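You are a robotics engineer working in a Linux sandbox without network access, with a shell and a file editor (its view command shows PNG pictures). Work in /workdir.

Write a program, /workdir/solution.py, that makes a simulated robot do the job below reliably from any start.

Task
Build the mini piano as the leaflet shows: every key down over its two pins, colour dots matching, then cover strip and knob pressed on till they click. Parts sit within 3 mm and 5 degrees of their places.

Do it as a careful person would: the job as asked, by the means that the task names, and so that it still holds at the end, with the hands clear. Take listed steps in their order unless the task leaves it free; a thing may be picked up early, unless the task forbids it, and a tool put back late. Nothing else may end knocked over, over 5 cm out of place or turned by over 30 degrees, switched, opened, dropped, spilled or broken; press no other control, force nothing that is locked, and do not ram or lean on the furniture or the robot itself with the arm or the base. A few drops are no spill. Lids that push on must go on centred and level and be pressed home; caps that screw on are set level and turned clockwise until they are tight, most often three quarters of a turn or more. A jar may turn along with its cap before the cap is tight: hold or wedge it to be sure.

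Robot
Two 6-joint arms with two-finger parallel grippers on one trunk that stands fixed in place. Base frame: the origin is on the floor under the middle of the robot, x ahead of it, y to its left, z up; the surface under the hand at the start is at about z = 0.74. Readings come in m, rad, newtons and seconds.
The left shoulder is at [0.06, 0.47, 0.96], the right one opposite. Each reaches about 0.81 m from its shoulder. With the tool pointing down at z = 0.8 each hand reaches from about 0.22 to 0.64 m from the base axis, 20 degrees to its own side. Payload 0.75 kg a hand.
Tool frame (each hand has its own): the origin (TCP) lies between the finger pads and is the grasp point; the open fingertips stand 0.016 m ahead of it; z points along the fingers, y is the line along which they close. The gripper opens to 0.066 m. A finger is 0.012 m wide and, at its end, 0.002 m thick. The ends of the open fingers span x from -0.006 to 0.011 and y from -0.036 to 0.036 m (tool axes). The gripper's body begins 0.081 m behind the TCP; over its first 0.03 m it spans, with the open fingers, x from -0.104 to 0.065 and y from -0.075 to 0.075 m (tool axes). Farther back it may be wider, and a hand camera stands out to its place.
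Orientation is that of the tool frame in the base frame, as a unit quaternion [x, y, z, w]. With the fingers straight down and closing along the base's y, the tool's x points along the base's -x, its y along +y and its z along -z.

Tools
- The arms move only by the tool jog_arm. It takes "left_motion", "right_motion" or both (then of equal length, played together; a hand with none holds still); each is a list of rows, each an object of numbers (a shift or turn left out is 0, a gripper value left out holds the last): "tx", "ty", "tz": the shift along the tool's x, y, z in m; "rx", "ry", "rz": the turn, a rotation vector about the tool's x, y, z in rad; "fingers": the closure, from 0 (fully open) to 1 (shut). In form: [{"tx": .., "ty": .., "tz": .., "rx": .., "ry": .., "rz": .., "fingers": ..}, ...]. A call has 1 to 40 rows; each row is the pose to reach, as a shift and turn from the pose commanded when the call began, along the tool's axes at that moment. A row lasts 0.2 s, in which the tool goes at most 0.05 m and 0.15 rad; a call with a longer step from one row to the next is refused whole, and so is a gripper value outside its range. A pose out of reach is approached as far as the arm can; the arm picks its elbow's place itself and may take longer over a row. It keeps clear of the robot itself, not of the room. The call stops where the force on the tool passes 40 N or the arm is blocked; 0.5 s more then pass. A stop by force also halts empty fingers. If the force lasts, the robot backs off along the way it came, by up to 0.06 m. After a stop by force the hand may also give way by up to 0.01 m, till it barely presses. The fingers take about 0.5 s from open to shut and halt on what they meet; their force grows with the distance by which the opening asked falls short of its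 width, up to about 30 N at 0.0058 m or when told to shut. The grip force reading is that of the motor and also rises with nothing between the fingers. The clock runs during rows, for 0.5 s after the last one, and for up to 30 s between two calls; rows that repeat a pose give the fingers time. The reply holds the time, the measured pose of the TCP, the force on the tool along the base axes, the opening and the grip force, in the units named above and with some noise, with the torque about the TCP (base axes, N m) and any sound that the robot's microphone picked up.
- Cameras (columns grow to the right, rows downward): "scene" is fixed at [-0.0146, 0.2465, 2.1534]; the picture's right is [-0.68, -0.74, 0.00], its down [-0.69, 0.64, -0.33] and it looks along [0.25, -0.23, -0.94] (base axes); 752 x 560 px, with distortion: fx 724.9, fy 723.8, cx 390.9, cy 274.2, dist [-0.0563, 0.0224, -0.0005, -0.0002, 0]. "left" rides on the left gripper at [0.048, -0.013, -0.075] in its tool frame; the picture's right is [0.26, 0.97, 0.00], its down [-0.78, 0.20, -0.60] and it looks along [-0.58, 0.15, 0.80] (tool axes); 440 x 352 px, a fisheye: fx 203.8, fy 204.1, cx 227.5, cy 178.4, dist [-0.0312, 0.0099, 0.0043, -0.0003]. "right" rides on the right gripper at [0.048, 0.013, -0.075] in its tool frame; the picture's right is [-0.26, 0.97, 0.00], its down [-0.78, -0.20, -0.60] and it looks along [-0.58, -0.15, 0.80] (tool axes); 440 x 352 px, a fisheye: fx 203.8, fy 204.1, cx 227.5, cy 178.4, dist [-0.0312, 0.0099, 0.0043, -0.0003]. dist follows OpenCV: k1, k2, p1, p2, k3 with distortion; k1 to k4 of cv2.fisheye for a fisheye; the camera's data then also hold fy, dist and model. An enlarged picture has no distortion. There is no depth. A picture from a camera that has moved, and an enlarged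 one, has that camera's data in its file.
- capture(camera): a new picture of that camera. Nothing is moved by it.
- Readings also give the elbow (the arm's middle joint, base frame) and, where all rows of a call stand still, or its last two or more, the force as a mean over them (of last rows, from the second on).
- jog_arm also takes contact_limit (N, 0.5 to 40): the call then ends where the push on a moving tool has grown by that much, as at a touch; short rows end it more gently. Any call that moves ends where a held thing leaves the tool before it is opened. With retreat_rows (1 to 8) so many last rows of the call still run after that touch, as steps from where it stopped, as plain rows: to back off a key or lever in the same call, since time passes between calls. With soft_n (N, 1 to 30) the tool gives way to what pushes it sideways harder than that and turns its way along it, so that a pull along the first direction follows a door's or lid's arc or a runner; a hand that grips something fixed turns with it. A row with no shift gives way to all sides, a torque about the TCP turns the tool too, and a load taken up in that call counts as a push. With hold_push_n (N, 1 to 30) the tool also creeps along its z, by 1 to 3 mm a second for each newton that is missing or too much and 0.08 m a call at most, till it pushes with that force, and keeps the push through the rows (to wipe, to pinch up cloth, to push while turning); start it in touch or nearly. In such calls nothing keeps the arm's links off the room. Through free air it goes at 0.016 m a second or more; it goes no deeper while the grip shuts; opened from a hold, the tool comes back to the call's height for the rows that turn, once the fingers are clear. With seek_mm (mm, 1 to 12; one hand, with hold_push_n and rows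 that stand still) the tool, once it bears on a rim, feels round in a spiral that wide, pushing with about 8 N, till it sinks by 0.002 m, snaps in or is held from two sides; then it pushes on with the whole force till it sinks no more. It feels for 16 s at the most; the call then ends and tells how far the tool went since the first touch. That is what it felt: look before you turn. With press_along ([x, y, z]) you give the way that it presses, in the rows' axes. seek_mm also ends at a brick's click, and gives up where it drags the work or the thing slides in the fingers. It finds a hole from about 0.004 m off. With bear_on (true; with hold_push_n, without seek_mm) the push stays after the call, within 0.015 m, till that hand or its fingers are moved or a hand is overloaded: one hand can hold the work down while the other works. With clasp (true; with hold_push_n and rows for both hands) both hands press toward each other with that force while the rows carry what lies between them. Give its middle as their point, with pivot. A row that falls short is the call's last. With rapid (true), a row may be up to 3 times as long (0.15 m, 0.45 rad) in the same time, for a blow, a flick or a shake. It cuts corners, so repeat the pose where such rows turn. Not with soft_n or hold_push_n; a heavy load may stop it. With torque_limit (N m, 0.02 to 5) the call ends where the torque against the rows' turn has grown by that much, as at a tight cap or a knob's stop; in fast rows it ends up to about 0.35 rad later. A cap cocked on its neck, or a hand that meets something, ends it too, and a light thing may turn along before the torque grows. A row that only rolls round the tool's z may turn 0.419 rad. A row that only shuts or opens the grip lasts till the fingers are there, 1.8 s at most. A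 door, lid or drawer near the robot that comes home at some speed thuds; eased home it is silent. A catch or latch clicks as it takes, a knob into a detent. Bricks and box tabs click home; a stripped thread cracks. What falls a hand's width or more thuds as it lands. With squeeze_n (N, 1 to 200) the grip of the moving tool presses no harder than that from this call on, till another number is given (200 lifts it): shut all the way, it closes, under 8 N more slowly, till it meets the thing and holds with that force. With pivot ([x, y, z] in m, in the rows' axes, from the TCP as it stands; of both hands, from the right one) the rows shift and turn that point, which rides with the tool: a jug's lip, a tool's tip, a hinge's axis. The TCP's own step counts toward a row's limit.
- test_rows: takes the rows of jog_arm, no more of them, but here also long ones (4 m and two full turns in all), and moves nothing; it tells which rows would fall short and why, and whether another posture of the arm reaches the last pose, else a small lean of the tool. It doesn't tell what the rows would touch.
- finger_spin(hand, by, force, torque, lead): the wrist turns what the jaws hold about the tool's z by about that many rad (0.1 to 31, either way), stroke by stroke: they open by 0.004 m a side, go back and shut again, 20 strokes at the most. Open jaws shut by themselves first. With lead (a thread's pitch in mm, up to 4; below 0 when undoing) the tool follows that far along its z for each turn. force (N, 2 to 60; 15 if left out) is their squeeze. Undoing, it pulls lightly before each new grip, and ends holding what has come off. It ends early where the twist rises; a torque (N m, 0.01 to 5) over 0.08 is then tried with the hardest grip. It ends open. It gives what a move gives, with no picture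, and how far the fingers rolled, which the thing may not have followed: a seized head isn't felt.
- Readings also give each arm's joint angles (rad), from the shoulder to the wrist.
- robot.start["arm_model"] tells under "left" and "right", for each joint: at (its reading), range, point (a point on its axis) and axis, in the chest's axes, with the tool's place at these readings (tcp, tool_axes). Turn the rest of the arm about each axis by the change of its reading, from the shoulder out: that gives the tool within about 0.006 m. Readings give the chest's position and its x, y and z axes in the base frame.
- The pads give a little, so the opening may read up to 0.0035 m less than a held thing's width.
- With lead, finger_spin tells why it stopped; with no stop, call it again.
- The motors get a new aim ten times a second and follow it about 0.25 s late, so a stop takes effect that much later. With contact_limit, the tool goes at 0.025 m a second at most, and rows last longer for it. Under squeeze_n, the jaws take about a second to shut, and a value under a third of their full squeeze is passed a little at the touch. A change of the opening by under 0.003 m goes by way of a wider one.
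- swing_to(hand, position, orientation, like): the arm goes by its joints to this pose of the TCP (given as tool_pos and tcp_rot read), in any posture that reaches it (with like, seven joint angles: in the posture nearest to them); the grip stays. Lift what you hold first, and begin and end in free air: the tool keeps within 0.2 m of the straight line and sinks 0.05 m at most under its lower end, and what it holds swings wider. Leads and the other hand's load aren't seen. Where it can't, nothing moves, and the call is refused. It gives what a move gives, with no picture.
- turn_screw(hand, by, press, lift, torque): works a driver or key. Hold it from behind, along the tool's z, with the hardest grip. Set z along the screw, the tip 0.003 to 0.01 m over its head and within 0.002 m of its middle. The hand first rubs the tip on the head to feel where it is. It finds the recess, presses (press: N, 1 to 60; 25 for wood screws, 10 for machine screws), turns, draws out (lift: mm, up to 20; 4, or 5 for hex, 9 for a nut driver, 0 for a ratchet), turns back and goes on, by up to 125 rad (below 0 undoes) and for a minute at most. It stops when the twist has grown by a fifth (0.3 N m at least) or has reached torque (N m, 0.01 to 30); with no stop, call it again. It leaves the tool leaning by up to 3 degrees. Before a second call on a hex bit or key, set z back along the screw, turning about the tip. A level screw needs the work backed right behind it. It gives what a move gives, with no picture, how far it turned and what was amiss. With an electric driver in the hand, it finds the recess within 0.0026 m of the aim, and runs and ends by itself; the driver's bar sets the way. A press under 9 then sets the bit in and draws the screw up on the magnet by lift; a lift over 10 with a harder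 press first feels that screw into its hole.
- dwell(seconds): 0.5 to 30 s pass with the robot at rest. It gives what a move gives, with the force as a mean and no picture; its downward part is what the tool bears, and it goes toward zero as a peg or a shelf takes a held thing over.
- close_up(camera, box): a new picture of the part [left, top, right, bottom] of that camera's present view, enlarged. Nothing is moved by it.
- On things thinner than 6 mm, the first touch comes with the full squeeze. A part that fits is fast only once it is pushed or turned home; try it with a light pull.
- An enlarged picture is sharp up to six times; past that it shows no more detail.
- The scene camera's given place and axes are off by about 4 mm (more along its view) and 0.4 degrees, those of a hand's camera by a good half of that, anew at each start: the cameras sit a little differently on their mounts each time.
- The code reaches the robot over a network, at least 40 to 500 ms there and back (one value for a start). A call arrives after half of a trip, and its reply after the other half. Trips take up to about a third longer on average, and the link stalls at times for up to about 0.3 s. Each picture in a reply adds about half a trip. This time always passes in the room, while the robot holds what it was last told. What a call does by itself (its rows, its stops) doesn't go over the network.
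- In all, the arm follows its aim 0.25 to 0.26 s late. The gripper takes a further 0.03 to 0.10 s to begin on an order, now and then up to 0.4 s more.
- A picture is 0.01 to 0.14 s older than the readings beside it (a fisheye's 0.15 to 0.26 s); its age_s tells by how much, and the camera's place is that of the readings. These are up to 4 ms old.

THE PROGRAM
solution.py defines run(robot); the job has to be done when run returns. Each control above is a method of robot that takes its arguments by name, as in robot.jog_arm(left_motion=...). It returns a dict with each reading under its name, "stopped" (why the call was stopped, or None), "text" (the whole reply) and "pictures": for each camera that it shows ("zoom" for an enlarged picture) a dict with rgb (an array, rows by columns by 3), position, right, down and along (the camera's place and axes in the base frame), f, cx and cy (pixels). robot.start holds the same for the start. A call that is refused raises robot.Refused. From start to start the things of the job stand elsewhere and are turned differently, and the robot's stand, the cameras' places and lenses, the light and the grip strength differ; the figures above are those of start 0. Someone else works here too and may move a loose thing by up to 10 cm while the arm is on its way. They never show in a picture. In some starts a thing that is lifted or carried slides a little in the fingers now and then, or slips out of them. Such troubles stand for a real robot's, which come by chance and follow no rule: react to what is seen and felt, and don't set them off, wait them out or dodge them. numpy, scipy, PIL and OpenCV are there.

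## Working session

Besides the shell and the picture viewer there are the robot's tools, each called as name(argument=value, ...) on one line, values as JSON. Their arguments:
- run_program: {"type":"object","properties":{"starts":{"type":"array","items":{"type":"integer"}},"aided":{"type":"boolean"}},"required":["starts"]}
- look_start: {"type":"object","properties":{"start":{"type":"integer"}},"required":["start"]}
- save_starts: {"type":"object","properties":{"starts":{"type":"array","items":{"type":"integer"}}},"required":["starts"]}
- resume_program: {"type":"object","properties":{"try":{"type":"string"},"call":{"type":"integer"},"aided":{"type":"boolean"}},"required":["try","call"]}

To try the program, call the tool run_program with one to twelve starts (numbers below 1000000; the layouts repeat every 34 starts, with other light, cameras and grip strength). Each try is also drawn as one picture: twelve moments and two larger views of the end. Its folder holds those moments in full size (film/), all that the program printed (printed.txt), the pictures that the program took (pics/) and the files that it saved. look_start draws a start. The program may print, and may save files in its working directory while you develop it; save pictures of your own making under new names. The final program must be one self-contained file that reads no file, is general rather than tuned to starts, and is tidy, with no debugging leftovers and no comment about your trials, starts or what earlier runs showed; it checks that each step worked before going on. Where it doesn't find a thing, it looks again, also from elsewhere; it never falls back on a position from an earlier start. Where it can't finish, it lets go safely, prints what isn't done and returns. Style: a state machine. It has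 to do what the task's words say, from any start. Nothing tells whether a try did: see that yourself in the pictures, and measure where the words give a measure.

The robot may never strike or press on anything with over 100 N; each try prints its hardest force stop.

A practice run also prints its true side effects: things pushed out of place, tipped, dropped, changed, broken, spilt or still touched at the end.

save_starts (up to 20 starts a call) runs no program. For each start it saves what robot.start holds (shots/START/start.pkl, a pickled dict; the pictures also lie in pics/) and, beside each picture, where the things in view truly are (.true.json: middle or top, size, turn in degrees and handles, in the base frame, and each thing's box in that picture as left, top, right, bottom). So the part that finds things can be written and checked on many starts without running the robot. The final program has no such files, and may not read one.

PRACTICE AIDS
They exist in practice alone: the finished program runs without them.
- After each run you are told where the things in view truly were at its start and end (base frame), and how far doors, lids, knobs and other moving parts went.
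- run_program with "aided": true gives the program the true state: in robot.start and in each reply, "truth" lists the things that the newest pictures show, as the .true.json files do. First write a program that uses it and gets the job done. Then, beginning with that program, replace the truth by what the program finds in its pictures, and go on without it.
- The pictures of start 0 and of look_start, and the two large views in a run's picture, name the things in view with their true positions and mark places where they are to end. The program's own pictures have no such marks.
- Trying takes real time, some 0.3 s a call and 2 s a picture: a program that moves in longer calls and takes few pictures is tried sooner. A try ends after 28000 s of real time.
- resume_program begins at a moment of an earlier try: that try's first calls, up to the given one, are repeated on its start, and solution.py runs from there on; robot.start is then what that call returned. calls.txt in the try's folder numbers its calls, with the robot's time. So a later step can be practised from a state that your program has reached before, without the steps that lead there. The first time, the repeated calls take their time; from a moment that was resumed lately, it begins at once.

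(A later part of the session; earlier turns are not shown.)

```bash
cd /workdir; cat src/35_parts.py src/40_tracker.py src/45_finder.py
```

```text
# ---------------------------------------------------------------- parts

GRIP = np.dtype([('tip', float, (4, 4)), ('opening', float), ('cost', float)])
FINGER_PLAY = 12.0
KEY_LEANS = [-0.42, -0.28, -0.12, 0.12, 0.28, 0.42]
WIDE_LEANS = [-0.95, -0.8, -0.68, -0.55] + KEY_LEANS + [0.55, 0.68]
SLANTS = grid([-0.42, -0.28, -0.14, 0, 0.14, 0.28, 0.42], [-0.45, -0.25, 0, 0.25, 0.45])


def place_mm(x, y, z):
    return shift(x * MM, y * MM, z * MM)


def grips_along(places, y, width, top, leans, floor=9.0, slants=((0, 0),)):
    """Grips across a part that lies along x, in millimetres, with the fingertips down to `floor`.

    A slant rolls the hand about the part's length and skews it about the upright, to reach farther.
    """
    x, yaw, lean, slant = grid(places, (0, np.pi), leans, np.arange(len(slants))).T
    roll, skew = np.array(slants, float)[slant.astype(int)].T
    opening = width + FINGER_PLAY + 12 * np.abs(skew) + 1.5 * (top - floor - 4) * np.abs(roll)
    z = floor + 5.2 * np.abs(lean) + (opening / 2 - 4) * np.abs(roll)
    grips = np.zeros(len(x), GRIP)
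    grips['tip'] = pose(about(2, skew) @ about(0, roll), np.c_[x, np.full_like(x, y), z] * MM) @ hand_down(
        (0, 0, 0), yaw, lean)
    grips['opening'] = opening * MM
    grips['cost'] = 2 * lean ** 2 + 5 * np.abs(roll) + 5 * np.abs(skew)
    return grips


class Part:
    """A loose part.

    `seat` is its place in the frame, `holes` what must meet the pins, `turns` its symmetry.
    `grips` serve to fit it, `spare_grips` only to move it on the table.
    `stages` are the heights over its seat at which it is lined up on the way down,
    and `guard` is the height under which its neighbours leave no room for the fingertips.
    """

    turns = np.eye(4)[None]
    clicks = False
    guard = 0.0

    def __init__(self, name, step, shape, seat, holes, bounds, grips, spare_grips):
        self.name, self.step, self.shape, self.seat = name, step, shape, seat
        self.holes = np.array(holes, float) * MM
        self.corners = np.array(sum(box(*bounds), [])) * MM
        self.middle = self.corners.mean(0)
        self.length, self.width, self.height = np.ptp(self.corners, axis=0)
        self.grips, self.spare_grips = grips, np.concatenate(spare_grips)
        self.spare_grips['cost'] += 12 * np.abs(self.spare_grips['tip'][:, 0, 3] - self.middle[0])
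        self.pose, self.placed, self.handlings = None, False, 0

    def distrust(self, tip):
        """Makes grips like a failed one dearer."""
        for grips in (self.grips, self.spare_grips):
            grips['cost'] += 1.5 * np.exp(-(((grips['tip'] - tip)[:, :3] / (0.4, 0.4, 0.4, 0.03)) ** 2).sum((1, 2)))


class BlackKey(Part):
    stages = np.array([27, 13, 2]) * MM

    def __init__(self, slot):
        super().__init__('black key', 0, black_shape(), place_mm(0, SLOT_Y[slot], RAIL_Z),
                         [(0, 0, 0), (-65, 0, 0)], (-82, 12, -6, 6, 0, 27),
                         grips_along([-45, -62], 0, 12, 27, KEY_LEANS),
                         [grips_along([-74, -60, -45, -28], 0, 12, 27, WIDE_LEANS, 6, SLANTS),
                          grips_along([-10, 4], 0, 12, 16, WIDE_LEANS, 4, SLANTS)])


class WhiteKey(Part):
    stages = np.array([31, 18.5, 9]) * MM

    def __init__(self, index):
        y, head, tail = head_offset(index), 23.5 - KEY_GAP, SLOT_WIDTH[WHITE_SLOTS[index]] - KEY_GAP
        super().__init__(list(DOTS)[index] + ' key', 1 if index < 3 else 2, white_shape(index),
                         place_mm(0, SLOT_Y[WHITE_SLOTS[index]], RAIL_Z), [(0, 0, 0), (-103, y, 0)],
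                         (-123, 12, y - head / 2, y + head / 2, 0, KEY_HEIGHT),
                         grips_along([-94], y, head, 16, KEY_LEANS),
                         [grips_along([-114, -94], y, head, 16, WIDE_LEANS, 4, SLANTS),
                          grips_along([-62, -42, -20, 3], 0, tail, 16, WIDE_LEANS, 4, SLANTS)])
        self.index = index
        self.guard = (CHEEK_Z - RAIL_Z if index in (0, 7) else KEY_HEIGHT) * MM


class Cover(Part):
    stages = np.array([22, 13, 5]) * MM
    turns = pose(about(2, [0, np.pi]))
    clicks = True

    def __init__(self):
        super().__init__('cover strip', 3, cover_shape(),
                         place_mm(STUDS[0][0], 0, CHEEK_Z - COVER_LIP) @ pose(about(2, np.pi / 2)),
                         [(y, 0, COVER_LIP) for _, y in STUDS], (-112, 112, -21, 21, 0, 18),
                         grips_along([0], 0, 42, 18, [-0.3, -0.15, 0, 0.15, 0.3], 9.5),
                         [grips_along([-60, -30, 0, 30, 60], 0, 42, 18, WIDE_LEANS, 4, grid([-0.2, 0, 0.2], [0]))])


class Knob(Part):
    stages = np.array([22, 14, 6]) * MM
    turns = pose(about(2, np.arange(16) * np.pi / 8))
    clicks = True

    def __init__(self):
        super().__init__('knob', 4, knob_shape(), place_mm(*SHAFT, CHEEK_Z), [(0, 0, 0)], (-11, 11, -11, 11, 0, 18),
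                         grips_along([0], 0, 22, 18, KEY_LEANS + [0], 8),
                         [grips_along([0], 0, 22, 18, WIDE_LEANS, 5)])


def make_parts():
    """The parts in the leaflet's order."""
    return [BlackKey(slot) for slot in BLACK_SLOTS] + [WhiteKey(i) for i in range(8)] + [Cover(), Knob()]
# ---------------------------------------------------------------- fitting outlines to a picture

def hidden(points, eye, solids):
    ray = unit(eye - points)
    points = points + 1.2 * MM * ray
    length = np.linalg.norm(eye - points, axis=1)
    blocked = np.zeros(len(points), bool)
    for planes in solids:
        rate = ray @ planes[:, :3].T + 1e-12
        reach = -(points @ planes[:, :3].T + planes[:, 3]) / rate
        blocked |= np.where(rate < 0, reach, 0).max(1).clip(0) < np.where(rate > 0, reach, 9).min(1).clip(0, length)
    return blocked


def seen_edges(view, shape, T, covers=()):
    """The edges in sight with the thing at T in the camera: the edges, their points, and outward steps."""
    edges, eye = shape.edges, inverse(T)[:3, 3]
    ray = unit(eye - edges['point'])
    outward = unit(np.cross(edges['along'], ray))
    points = edges['point'] + edges['radius'][:, None] * outward
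    facing = lambda name: (edges[name] * ray).sum(1)
    keep = ((facing('face') > edges['least']) | ~edges['face'].any(1)) & (facing('beyond') < 0.04)
    keep &= (np.abs(facing('along')) < 0.93) & view.shows(view.pixels(apply(T, points)))
    edges, points, outward = edges[keep], points[keep], outward[keep]
    keep = ~hidden(points + 0.4 * MM * outward, eye, shape.solids)
    for side in (2, -2):
        inside = apply(T, points + side * outward * np.linalg.norm(eye - points, axis=1)[:, None] / view.f[0])
        keep &= ~hidden(inside, np.zeros(3), covers)
    return edges[keep], points[keep], outward[keep]


def edge_pixels(view, T, edges, points, outward):
    """Pixels of edge points, and the outward normals there."""
    uv = view.pixels(apply(T, points))
    normal = unit(view.pixels(apply(T, points + 1e-4 * edges['along'])) - uv)[:, ::-1] * (-1, 1)
    side = ((view.pixels(apply(T, points + 1e-4 * outward)) - uv) * normal).sum(1)
    return uv, normal * np.sign(side)[:, None]


def weigh(change, colour):
    return np.where(colour.any(-1), (change * colour).sum(-1), 0.6 * np.linalg.norm(change, axis=-1))


def find_edges(view, uv, normal, colour, reach):
    """Offsets along the normals to the best step of the right colour, and how clear each is."""
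    steps = np.arange(-2 * int(reach + 2), 2 * int(reach + 2) + 1) * 0.5
    strip = sample(view.smooth, uv[:, None] + normal[:, None] * steps[:, None])
    drop, level = weigh(strip[:, :-4] - strip[:, 4:], colour[:, None]), strip.max(2)
    contrast = (drop / (level[:, :-4] / 2 + level[:, 4:] / 2 + 12))[:, 1:-1]
    contrast = contrast * ((drop[:, 1:-1] >= drop[:, :-2]) & (drop[:, 1:-1] > drop[:, 2:]))
    steps = steps[3:-3]
    best = (np.minimum(contrast, 0.4) * np.exp(-(steps / reach) ** 2)).argmax(1)
    row = np.arange(len(best))
    a, b, c = (drop[row, best + i] for i in range(3))
    offset = steps[best] + np.clip(0.25 * (a - c) / np.minimum(a - 2 * b + c, -1e-6), -0.5, 0.5)
    return offset, np.clip((contrast[row, best] - 0.04) / 0.12, 0, 1)


class Fit:
    """The pose T of a shape in a camera, refined from `start`.

    It is expected at `guess`, within `spread`: shifts along the shape's axes, then turns about `pivot`.
    `share` is the part of the visible outline that the picture bears out.
    """

    def __init__(self, view, shape, guess, spread, covers=(), pivot=(0, 0, 0), reaches=(4, 2.5, 2), start=None):
        to_pivot = np.eye(6)
        to_pivot[:3, 3:] = np.cross(np.eye(3), pivot).T
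        stiffness = to_pivot.T @ np.diag(np.array(spread, float) ** -2) @ to_pivot
        self.T = guess if start is None else start
        self.share, self.merit, self.count, self.information = 0.0, 0.0, 0, np.zeros((6, 6))
        for reach in reaches:
            edges, points, outward = seen_edges(view, shape, self.T, covers)
            if len(edges) < 8:
                self.share = self.merit = 0.0
                return
            uv, normal = edge_pixels(view, self.T, edges, points, outward)
            offset, clarity = find_edges(view, uv, normal, edges['colour'], reach)
            J = np.stack([((view.pixels(apply(nudge(self.T, step), points)) - uv) * normal).sum(1)
                          for step in np.eye(6) * 1e-5], 1) / 1e-5
            away, twist = twist_between(guess, self.T), np.zeros(6)
            for scale in (1, 0.6, 0.4, 0.3):
                weight = edges['trust'] * clarity / edges['noise'] ** 2
                weight /= (1 + ((offset - J @ twist) / scale / reach) ** 2) ** 2
                self.information = J.T @ (J * weight[:, None])
                twist = np.linalg.solve(self.information + stiffness, J.T @ (weight * offset) - stiffness @ away)
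            self.T = nudge(self.T, twist)
            self.matched = (np.abs(offset - J @ twist) < 1) & (clarity > 0.2)
            self.uv, self.count = uv + normal * (J @ twist)[:, None], len(edges)
            self.share = np.average(self.matched, weights=edges['trust'])
            self.merit = self.share ** 2 * edges['trust'].sum() * np.exp(-away @ stiffness @ away / 60)


def support(view, shape, T, rival, covers):
    """How many edge points bear out pose T where a rival pose would put them elsewhere."""
    edges, points, outward = seen_edges(view, shape, T, covers)
    if not len(edges):
        return 0
    uv, normal = edge_pixels(view, T, edges, points, outward)
    offset, clarity = find_edges(view, uv, normal, edges['colour'], 2)
    apart = np.abs(((view.pixels(apply(rival, points)) - uv) * normal).sum(1)) > 2
    return np.sum(apart & (np.abs(offset) < 1) & (clarity > 0.3))


def refutes(view, shape, new, old, covers):
    """Whether the picture speaks clearly for the new fit against the old."""
    return support(view, shape, new.T, old.T, covers) > 1.7 * support(view, shape, old.T, new.T, covers) + 5


def likely_poses(view, shape, T, ranges, covers, pivot):
    """Of the poses within `ranges` of T, the few unlike ones whose outline has the most contrast."""
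    seen = seen_edges(view, shape, T, covers)
    if len(seen[0]) < 8 or not np.any(ranges):
        return [T]
    edges, points, outward = (array[::len(array) // 130 + 1] for array in seen)
    uv, normal = edge_pixels(view, T, edges, points, outward)
    pivot = shift(*pivot)
    moved = lambda twists: (T @ pivot @ pose(Rotation.from_rotvec(twists[:, 3:]).as_matrix(), twists[:, :3])
                            @ inverse(pivot))
    travel = np.linalg.norm(view.pixels(apply(moved(np.eye(6) * 1e-4), points)) - uv, axis=-1).mean(1) / 1e-4
    counts = np.array(ranges) * travel / 2.6
    while np.prod(2 * np.ceil(counts) + 1) > 20000:
        counts *= 0.93
    guesses = moved(grid(*[np.arange(-n, n + 1) * limit / max(n, 1) for n, limit in zip(np.ceil(counts), ranges)]))
    scores = []
    for some in np.array_split(guesses.astype(np.float32), len(guesses) // 1000 + 1):
        uv = view.pixels(apply(some, points))
        change = weigh(sample(view.evened, uv - 2 * normal) - sample(view.evened, uv + 2 * normal), edges['colour'])
        scores.append(change.clip(-0.3, 0.3) @ edges['trust'])
    ranked, likely = guesses[np.argsort(-np.concatenate(scores))[:300]], []
    while len(ranked) and len(likely) < 3:
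        likely.append(ranked[0])
        uv = view.pixels(apply(ranked, points))
        ranked = ranked[np.linalg.norm(uv - uv[0], axis=-1).mean(1) > 3.5]
    return likely


def best_of(fits):
    return max(fits, key=lambda fit: fit.merit)


def search(view, shape, T, ranges, spread, covers=(), pivot=None, reaches=(4, 2.5, 2)):
    """The best fit within `ranges` of T: shifts along the shape's axes, then turns about `pivot`."""
    pivot = shape.edges['point'].mean(0) if pivot is None else pivot
    return best_of(Fit(view, shape, T, spread, covers, pivot, reaches, start)
                   for start in likely_poses(view, shape, T, ranges, covers, pivot))
# ---------------------------------------------------------------- finding things on the table

CELL = 2.5 * MM
MAP_CORNER = np.array([0.1, -0.85])
MAP_SIZE = (320, 600)
MAP_XY = MAP_CORNER + CELL * np.moveaxis(np.indices(MAP_SIZE), 0, -1)


def stamp(rectangles, yaw):
    """A kernel that averages over rectangles, given in millimetres, turned by yaw."""
    half = int(max(np.hypot(max(-x0, x1), max(-y0, y1)) for x0, x1, y0, y1 in rectangles) * MM / CELL) + 1
    x, y = np.tensordot(about(2, -yaw)[:2, :2], np.mgrid[-half:half + 1, -half:half + 1] * CELL / MM, 1)
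    inside = lambda v, low, high: np.clip(np.minimum(v - low, high - v) * MM / CELL + 0.5, 0, 1)
    kernel = sum(inside(x, x0, x1) * inside(y, y0, y1) for x0, x1, y0, y1 in rectangles)
    return (kernel / kernel.sum()).astype(np.float32)


def bar_pattern(length, width, gap):
    """A bar, and the four sides of a border round it."""
    x, y = length / 2, width / 2
    return ([(-x, x, -y, y)], [(-x, x, y + gap, y + gap + 7)], [(-x, x, -y - gap - 7, -y - gap)],
            [(x + gap, x + gap + 10, -y, y)], [(-x - gap - 10, -x - gap, -y, y)])


def peaks(feature, pattern, yaws, least, apart):
    """Poses, best first, at which a feature fills the pattern's first region and none of its others."""
    best, heading = np.zeros(MAP_SIZE, np.float32), np.zeros(MAP_SIZE)
    for yaw in yaws:
        inside, *around = (cv2.filter2D(feature, -1, stamp(region, yaw)) for region in pattern)
        score = inside - np.max(around, 0) / 2 - np.mean(around, 0)
        heading[score > best] = yaw
        best = np.maximum(best, score)
    while best.max() > least:
        cell = np.unravel_index(best.argmax(), MAP_SIZE)
        T = upright(*MAP_XY[cell], heading[cell])
        yield T
        best[np.all(np.abs((MAP_XY - T[:2, 3]) @ T[:2, :2]) < np.array(apart) * MM, -1)] = 0


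class TopView:
    """A picture laid out flat at some height, and compared with the table's own colour."""

    def __init__(self, view, camera, height, covers=()):
        points = apply(inverse(camera), np.dstack([MAP_XY, np.full(MAP_SIZE, TABLE_Z + height)]))
        uv = view.pixels(points)
        steep = camera[2, 3] - TABLE_Z > 0.4 * np.linalg.norm(points, axis=-1)
        self.seen = view.shows(uv) & (points[..., 2] > 0) & steep
        self.seen[self.seen] = ~hidden(points[self.seen], np.zeros(3), covers)
        logs = np.log(sample(view.rgb.astype(np.float32), uv) + 8)
        middle = self.seen & (np.abs(MAP_XY - (0.42, -0.15)) < (0.2, 0.45)).all(-1)
        ground = np.median(logs[middle if middle.any() else self.seen], 0)
        for tolerance in (0.3, 0.2, 0.15):
            self.compare(logs - ground)
            weight = (self.seen & (np.abs(self.light) < tolerance) & (self.tint < 0.1))[..., None] + 1e-3
            blurred = cv2.GaussianBlur(np.dstack([np.where(weight > 1, logs, ground) * weight, weight])[::4, ::4],
                                       (0, 0), 5)
            ground = cv2.resize(blurred[..., :3] / blurred[..., 3:], MAP_SIZE[::-1])
        self.compare(logs - ground)
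        self.bare = self.seen & (np.abs(self.light + 0.05) < 0.25) & (self.tint < 0.12)

    def compare(self, change):
        self.light = change.mean(-1)
        self.tint = np.linalg.norm(change - self.light[..., None], axis=-1)
        self.redness = change[..., 0] - change[..., 1:].mean(-1)

    def ramp(self, value, low, high):
        return (np.clip((value - low) / (high - low), 0, 1) * self.seen).astype(np.float32)

    def white(self):
        return self.ramp(self.light, 0.15, 0.45)

    def dark(self):
        return self.ramp(-self.light, 0.08, 0.5) * self.ramp(-self.tint, -0.4, -0.2)

    def red(self):
        return self.ramp(self.redness, 0.3, 0.7)


def read_dot(view, bar):
    """Which key a white bar in the camera is, and where its dot lies along the bar's axes."""
    patch = grid(np.arange(-76, 77, 1.5), np.arange(-13.5, 14, 1.5), [KEY_HEIGHT]) * MM
    rgb = sample(view.smooth, view.pixels(apply(bar, patch))[None])[0]
    rgb /= np.median(rgb[np.argsort(-rgb.min(1))[:300]], 0) + 1
    chroma = rgb - rgb.mean(1, keepdims=True)
    vivid = np.argsort(-np.linalg.norm(chroma, axis=1))[:45]
    colour = np.median(rgb[vivid], 0)
    dots = np.array(list(DOTS.values())) / KEY_WHITE
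    hue = unit(dots - dots.mean(1, keepdims=True)) - unit(colour - colour.mean())
    unlike = np.linalg.norm(hue, axis=1) + 0.5 * np.linalg.norm(dots - colour, axis=1)
    index = unlike.argmin() if np.ptp(colour) > 0.15 else None
    return index, np.median(patch[vivid], 0)
```

```bash
cd /workdir; cat src/50_arm.py src/55_bench.py
```

```text
# ---------------------------------------------------------------- arms

JOINTS = [0, 1, 3, 4, 5, 6]
UPPER_ARM = np.array([0.0595, 0.0, 0.3])
FOREARM = np.array([0.0, 0.0, 0.3])
WRIST_TO_TCP = 0.1998
TCP_TO_TIP = shift(0.002, 0.0, 0.016)
FULL_OPENING = 0.066
JOINT_STEP = np.array([0.08, 0.05, 0.06, 0.14, 0.14, 0.14])
JOINT_SCATTER = np.array([1.2, 3.0, 4.0, 2.0, 3.0, 2.5]) * 1e-3
ROW_NAMES = ('tx', 'ty', 'tz', 'rx', 'ry', 'rz')


def forward(q):
    """TCP poses relative to the shoulder."""
    q = np.moveaxis(np.asarray(q, float), -1, 0)
    upper = about(2, q[0]) @ about(1, q[1])
    fore = upper @ about(1, q[2])
    R = fore @ about(2, q[3]) @ about(1, q[4]) @ about(2, q[5])
    return pose(R, upper @ UPPER_ARM + fore @ FOREARM + R[..., 2] * WRIST_TO_TCP)


def backward(T):
    """Elbow-up joint angles for TCP poses relative to the shoulder; nan out of reach."""
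    x, y, z = np.moveaxis(T[..., :3, 3] - T[..., :3, 2] * WRIST_TO_TCP, -1, 0)
    a, b, crank = np.linalg.norm(UPPER_ARM), FOREARM[2], np.arctan2(UPPER_ARM[0], UPPER_ARM[2])
    with np.errstate(invalid='ignore'):
        bend = np.arccos((x * x + y * y + z * z - a * a - b * b) / (2 * a * b))
    q0 = np.arctan2(y, x)
    q1 = np.arctan2(np.hypot(x, y), z) - np.arctan2(b * np.sin(bend), a + b * np.cos(bend)) - crank
    q2 = bend + crank
    W = about(1, -q1 - q2) @ about(2, -q0) @ T[..., :3, :3]
    return np.stack([q0, q1, q2, np.arctan2(W[..., 1, 2], W[..., 0, 2]),
                     np.arccos(np.clip(W[..., 2, 2], -1, 1)),
                     np.arctan2(W[..., 2, 1], -W[..., 2, 0])], -1)


def route(start, end, pace):
    """Postures, one a row, that take the TCP round the shoulder at an even rate of climb."""
    def at(share):
        q = start + (end - start) * share[:, None]
        T = forward(q)
        polar = np.array([(np.hypot(x, y), np.arctan2(y, x), z) for x, y, z in forward([start, end])[:, :3, 3]])
        radius, angle, z = (polar[0] + (polar[1] - polar[0]) * share[:, None]).T
        T[:, :3, 3] = np.c_[radius * np.cos(angle), radius * np.sin(angle), z]
        change = wrap(backward(T) - q)
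        return q + change if np.all(np.abs(change) < 0.6) else q

    share = np.linspace(0, 1, 17)
    q = at(share)
    T = forward(q)
    steps = np.array([twist_between(a, b) for a, b in zip(T, T[1:])])
    rows = np.max([np.abs(np.diff(q, axis=0) / JOINT_STEP).max(1),
                   np.linalg.norm(steps[:, :3], axis=1) / pace,
                   np.linalg.norm(steps[:, 3:], axis=1) / 0.12], 0)
    rows = np.r_[0, np.cumsum(rows + 1e-9)]
    count = int(rows[-1]) + 2
    ease = np.minimum(1, 0.55 * np.minimum(np.arange(1, count + 1), np.arange(count, 0, -1)))
    return at(np.interp(np.r_[0, np.cumsum(ease)] / ease.sum() * rows[-1], rows, share))


def joint_play(q):
    """Sag of the soft joints under gravity, and half the width of their dead band."""
    reach = np.hypot(*forward(q)[:2, 3])
    fore = reach - (about(1, q[1]) @ UPPER_ARM)[0]
    sag = np.array([0, 2 + 44 * reach, 13 - 28 * fore, 0, 0, 0])
    band = np.array([2.4, 9 + 24 * reach, 1 + 28 * fore, 3, 4.5, 4.5])
    return sag * 1e-3, band * 1e-3


class Arm:
    """One arm. Its poses are those of the point between the fingertips.

    `errors` holds what the readings are off by: six joint angles and the shoulder's place.
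    """

    def __init__(self, robot, side):
        self.robot, self.side = robot, side
        model = robot.start['arm_model'][side]
        mirror = np.sign(model['axis'][0][2])
        self.signs = np.array([mirror, 1, 1, mirror, 1, mirror])
        chest = pose(np.array(robot.start['chest axes']).T, robot.start['chest position'])
        self.shoulder = chest @ shift(*model['point'][1])
        self.limits = np.array(model['range'])[JOINTS]
        tcp = self.shoulder @ forward(np.array(model['at'])[JOINTS] * self.signs)
        self.mount = inverse(tcp @ TCP_TO_TIP) @ View(robot.start['pictures'][side]).T
        self.errors = np.zeros(9)
        self.doubt = np.diag([0.025, 0.02, 0.02, 0.05, 0.04, 0.05, 0.008, 0.008, 0.004]) ** 2
        self.extra_lag = np.zeros((3, 6))
        self.read(robot.start)
        self.command, self.command_known = self.q.copy(), False
        self.calibrated = self.clicked = False

    def read(self, reply):
        self.reply = reply
        self.q = np.array(reply[self.side + '_joint angles'])[JOINTS] * self.signs
        self.opening = reply[self.side + '_grip_width']

    def tip(self, q=None, errors=None):
        q = self.q if q is None else q
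        errors = self.errors if errors is None else errors
        return shift(*errors[6:]) @ self.shoulder @ forward(q + errors[:6]) @ TCP_TO_TIP

    def camera(self):
        return self.tip() @ self.mount

    def solve(self, T):
        base = shift(*self.errors[6:]) @ self.shoulder
        return wrap(backward(inverse(base) @ T @ inverse(TCP_TO_TIP)) - self.errors[:6])

    def allows(self, q, reserve=0.0):
        """Whether postures keep off the joints' ends, the straight elbow and the straight wrist."""
        margin = reserve * np.array([0.03, 0.015, 0.06, 0.03, 0.04, 0.06])
        low = np.maximum(self.limits[:, 0] + 0.01, [-1.6, -9, 0.36, -1.7, 0.2, -9])
        high = np.minimum(self.limits[:, 1] - 0.01, [1.6, 9, 2.8, 1.7, 9, 9])
        return np.all((q > low + margin) & (q < high - margin), -1)

    def look(self):
        return View(self.robot.capture(camera=self.side)['pictures'][self.side])

    def finger_solids(self):
        return finger_shape(self.opening).solids_at(inverse(self.mount))

    def link_solids(self):
        """Solids that hold the whole arm."""
        upper = about(2, self.q[0]) @ about(1, self.q[1])
        elbow, tip = upper @ UPPER_ARM, inverse(self.shoulder) @ self.tip()
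        wrist, cube = apply(tip, (0, 0, -0.21)), grid(*[(-0.055, 0.055)] * 3)
        shape = Shape()
        for a, b in ((-0.12 * UP, 0 * UP), (0 * UP, elbow), (elbow, wrist)):
            shape.solid(np.r_[a + cube, b + cube] / MM)
        shape.solid(apply(tip, hand_points(FULL_OPENING) * 1.1) / MM)
        return shape.solids_at(self.shoulder)

    def find_fingertips(self, view):
        """Corrects the camera's place on the hand."""
        fit = Fit(view, fingertip_shape(self.opening), inverse(self.mount), [0.004] * 3 + [0.002] * 3,
                  reaches=(9, 6, 4, 2.5, 2))
        if fit.share > 0.5:
            self.mount = inverse(fit.T)
        return fit.share > 0.5

    def calibrate(self, fit, true_pose, slack=(0.001, 0.001, 0.001, 0.004, 0.004, 0.004)):
        """Corrects `errors` by a fit of something whose pose is known to within `slack`."""
        noise = np.linalg.inv(fit.information + np.eye(6)) + np.diag(slack) ** 2
        miss = lambda errors: twist_between(true_pose, self.tip(errors=errors) @ self.mount @ fit.T)
        errors = self.errors
        for _ in range(3):
            J = np.stack([miss(errors + step) - miss(errors - step) for step in np.eye(9) * 1e-4], 1) / 2e-4
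            gain = self.doubt @ J.T @ np.linalg.inv(J @ self.doubt @ J.T + noise)
            errors = self.errors - gain @ (miss(errors) + J @ (self.errors - errors))
        self.errors, self.doubt = errors, self.doubt - gain @ J @ self.doubt

    def send(self, commands, opening=None, **options):
        """Plays joint commands, one a row."""
        for first in range(0, len(commands), 40):
            some, origin = commands[first:first + 40], forward(self.command)
            rows = [dict(zip(ROW_NAMES, twist_between(origin, T).tolist())) for T in forward(some)]
            if opening is not None:
                rows[0]['fingers'] = float(np.clip(1 - opening / FULL_OPENING, 0, 1))
            self.read(self.robot.jog_arm(**{self.side + '_motion': rows}, **options))
            self.command = np.array(some[-1])
            self.clicked |= 'snap' in self.reply['text']
            if self.reply['stopped'] or 'short by' in self.reply['text']:
                self.command, self.command_known = self.q.copy(), False
                raise Trouble('the %s arm was stopped: %s' % (self.side, self.reply['stopped'] or 'out of reach'))

    def set_fingers(self, opening, **options):
        self.send([self.command], opening, **options)

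    def settle_command(self):
        """An absolute order, in free air, after which the commanded pose is known."""
        q = self.q - joint_play(self.q)[0]
        T = self.shoulder @ forward(q)
        self.read(self.robot.swing_to(hand=self.side, position=T[:3, 3].tolist(),
                                      orientation=Rotation.from_matrix(T[:3, :3]).as_quat().tolist(),
                                      like=np.insert(q * self.signs, 2, 0).tolist()))
        self.command, self.command_known = q, not self.reply['stopped']

    def move_joints(self, goal, pace=0.04, exact=True, free=True, opening=None):
        """Moves with each joint's command led by its sag and dead band, and ends inside the band.

        In `free` air, what it misses the goal by is learnt for the next moves.
        """
        if free and not self.command_known:
            self.settle_command()
        path = route(self.q, goal, pace)
        ways = np.sign(np.gradient(path, axis=0)).astype(int) * (np.ptp(path, axis=0) > 0.8e-3)
        joints, commands = np.arange(6), []
        for q, way in zip(path, ways):
            sag, band = joint_play(q)
            commands.append(q - sag + way * band - self.extra_lag[way, joints])
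        if exact:
            commands += [commands[-1]] * 2 + [goal - sag - self.extra_lag[0]]
        self.send(commands, opening)
        if exact and free:
            moved = (np.abs(goal - path[0]) > 3e-3) & (way != 0)
            miss = np.clip(self.q - goal, -8e-3, 8e-3) * moved
            self.extra_lag += 0.15 * miss
            self.extra_lag[way, joints] += 0.2 * miss

    def posture(self, T):
        q = self.solve(T)
        if not self.allows(q):
            raise Trouble('a pose is out of the %s arm\'s reach' % self.side)
        return q

    def move(self, T, **how):
        self.move_joints(self.posture(T), **how)

    def trim(self, T, points, **how):
        """Brings points of the hand to where T has them by few joints, as each that moves adds scatter."""
        goal = self.posture(T)
        place = lambda tip: np.r_[(apply(tip, points) * (1, 1, 0.4)).ravel() / np.sqrt(len(points)),
                                  0.025 * twist_between(T, tip)[3:]]
        J = np.stack([place(self.tip(goal + step)) - place(T) for step in np.eye(6) * 1e-4], 1) / 1e-4
        choices = []
        for moving in grid(*[(False, True)] * 6):
            off = (self.q - goal) * ~moving
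            off[moving] = -np.linalg.pinv(J[:, moving]) @ J @ off
            choices.append((np.sum((J @ off) ** 2) + np.sum((J * JOINT_SCATTER * moving) ** 2) / 2, off))
        q = goal + min(choices, key=lambda choice: choice[0])[1]
        self.move_joints(q if self.allows(q) else goal, **how)

    def raised(self, q, height):
        """A posture that much higher, drawn in toward the shoulder as far as that takes."""
        T = self.tip(q)
        inward = unit((self.shoulder[:3, 3] - T[:3, 3]) * (1, 1, 0))
        for back in (0, 0.15, 0.4, 1):
            higher = self.solve(shift(*(UP + back * inward) * height) @ T)
            if self.allows(higher) and np.abs(higher - q).max() < 1:
                return higher
        return q - (0, height / 0.45, 0, 0, 0, 0)
# ---------------------------------------------------------------- the table and what is in the way

FRAME_MIDDLE = np.array([-56.5, 15.0, 20.0]) * MM
FRAME_BLOCKS = [(-137, 24, -112, 142, 0, 26), (-137, 24, 95, 142, 0, 46), (-137, 24, -112, -95, 0, 46),
                (-106, 24, -96, 96, 0, 36), (-3, 3, -96, 96, 0, 42), (1, 7, 101, 107, 0, 56),
                (1, 7, -107, -101, 0, 56), (-92, -86, 116, 122, 0, 57)]
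BASE_PLATE_X, BASE_PLATE_HEIGHT = 0.178, 0.07
FINGER_POINTS = np.array([(x * (5 + 0.33 * up), side * (0.01 + out * (2 + 0.48 * up)), -up)
                          for up in (0, 8, 18, 32, 45, 56, 66) for x in (-1, 0, 1)
                          for side in (-1, 1) for out in (0, 1) if out or up < 40]) * MM
BODY_POINTS = np.array([(x, y, -90) for x in (-25, 30) for y in (-75, -38, 0, 38, 75)]
                       + [(x, y, z) for x, z in ((60, -88), (-60, -105), (-105, -110), (-119, -137), (-79, -162))
                          for y in (-25, 0, 25)] + rectangle(-50, 50, -50, 50, -200)) * MM


def hand_points(opening):
    """Points on the outside of the hand, from between its fingertips."""
    return np.r_[FINGER_POINTS + np.sign(FINGER_POINTS) * (0, opening / 2, 0), BODY_POINTS]


def spread_out(T, points):
    """The x, y and z of many points at many poses."""
    rows = np.moveaxis(T[..., :3, :], -2, 0)
    flat = rows.reshape(-1, 4).astype(np.float32) @ np.c_[points, np.ones(len(points))].T.astype(np.float32)
    return flat.reshape(rows.shape[:-1] + (len(points),))


def cells(x, y):
    return tuple(np.clip((value - float(corner)) / CELL + 0.5, 0, size - 1).astype(np.int32)
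                 for value, corner, size in zip((x, y), MAP_CORNER, MAP_SIZE))


def footprint(corners):
    mask = np.zeros(MAP_SIZE, np.uint8)
    cv2.fillConvexPoly(mask, cv2.convexHull(np.stack(cells(*corners.T[:2])[::-1], -1)), 1)
    return mask > 0


def disc(width):
    return cv2.getStructuringElement(cv2.MORPH_ELLIPSE, (round(width / CELL) | 1,) * 2)


def grown(image, by):
    return cv2.dilate(image.astype(np.float32), disc(2 * by))


def clearance(heights, T, points):
    """How far the lowest of the points, at each pose, stays over a map of heights."""
    x, y, z = spread_out(T, points)
    return (z - heights[cells(x, y)]).min(-1) - TABLE_Z


class Bench:
    """What is known of the table: the frame, the parts, what else stands up, and where it is bare."""

    def __init__(self):
        self.parts = make_parts()
        self.frame, self.empty_frame = None, frame_shape()
        self.fixed = np.where(MAP_XY[..., 0] < BASE_PLATE_X - 5 * MM, BASE_PLATE_HEIGHT, 0.0)
        self.seen, self.bare = np.zeros(MAP_SIZE, bool), np.zeros(MAP_SIZE, bool)
        self.false_spots = []

    def frame_corners(self):
        return apply(self.frame, np.array(sum(box(*FRAME_BLOCKS[0]), [])) * MM)

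    def piano(self, without=None):
        """The frame's shape with the parts fitted so far."""
        shape = self.empty_frame
        for part in self.parts:
            if part.placed and part is not without:
                shape = shape.join(part.shape, part.seat, 0.3)
        return shape

    def missing(self):
        return [part for part in self.parts if not part.placed]

    def unfound(self):
        return [part for part in self.missing() if part.pose is None]

    def due(self):
        """The parts of the leaflet's next step."""
        return [part for part in self.missing() if part.step == self.missing()[0].step]

    def heights(self, without=None, frame=True, margin=2.5 * MM):
        things = [apply(part.pose, part.corners) for part in self.missing()
                  if part is not without and part.pose is not None]
        if frame and self.frame is not None:
            things += [apply(self.frame, np.array(sum(box(*block), [])) * MM) for block in FRAME_BLOCKS]
            things += [apply(self.frame @ part.seat, part.corners) for part in self.parts if part.placed]
        heights = self.fixed.copy()
        for corners in things:
            np.maximum(heights, corners[:, 2].max() - TABLE_Z, out=heights, where=footprint(corners))
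        return grown(heights, margin)
```

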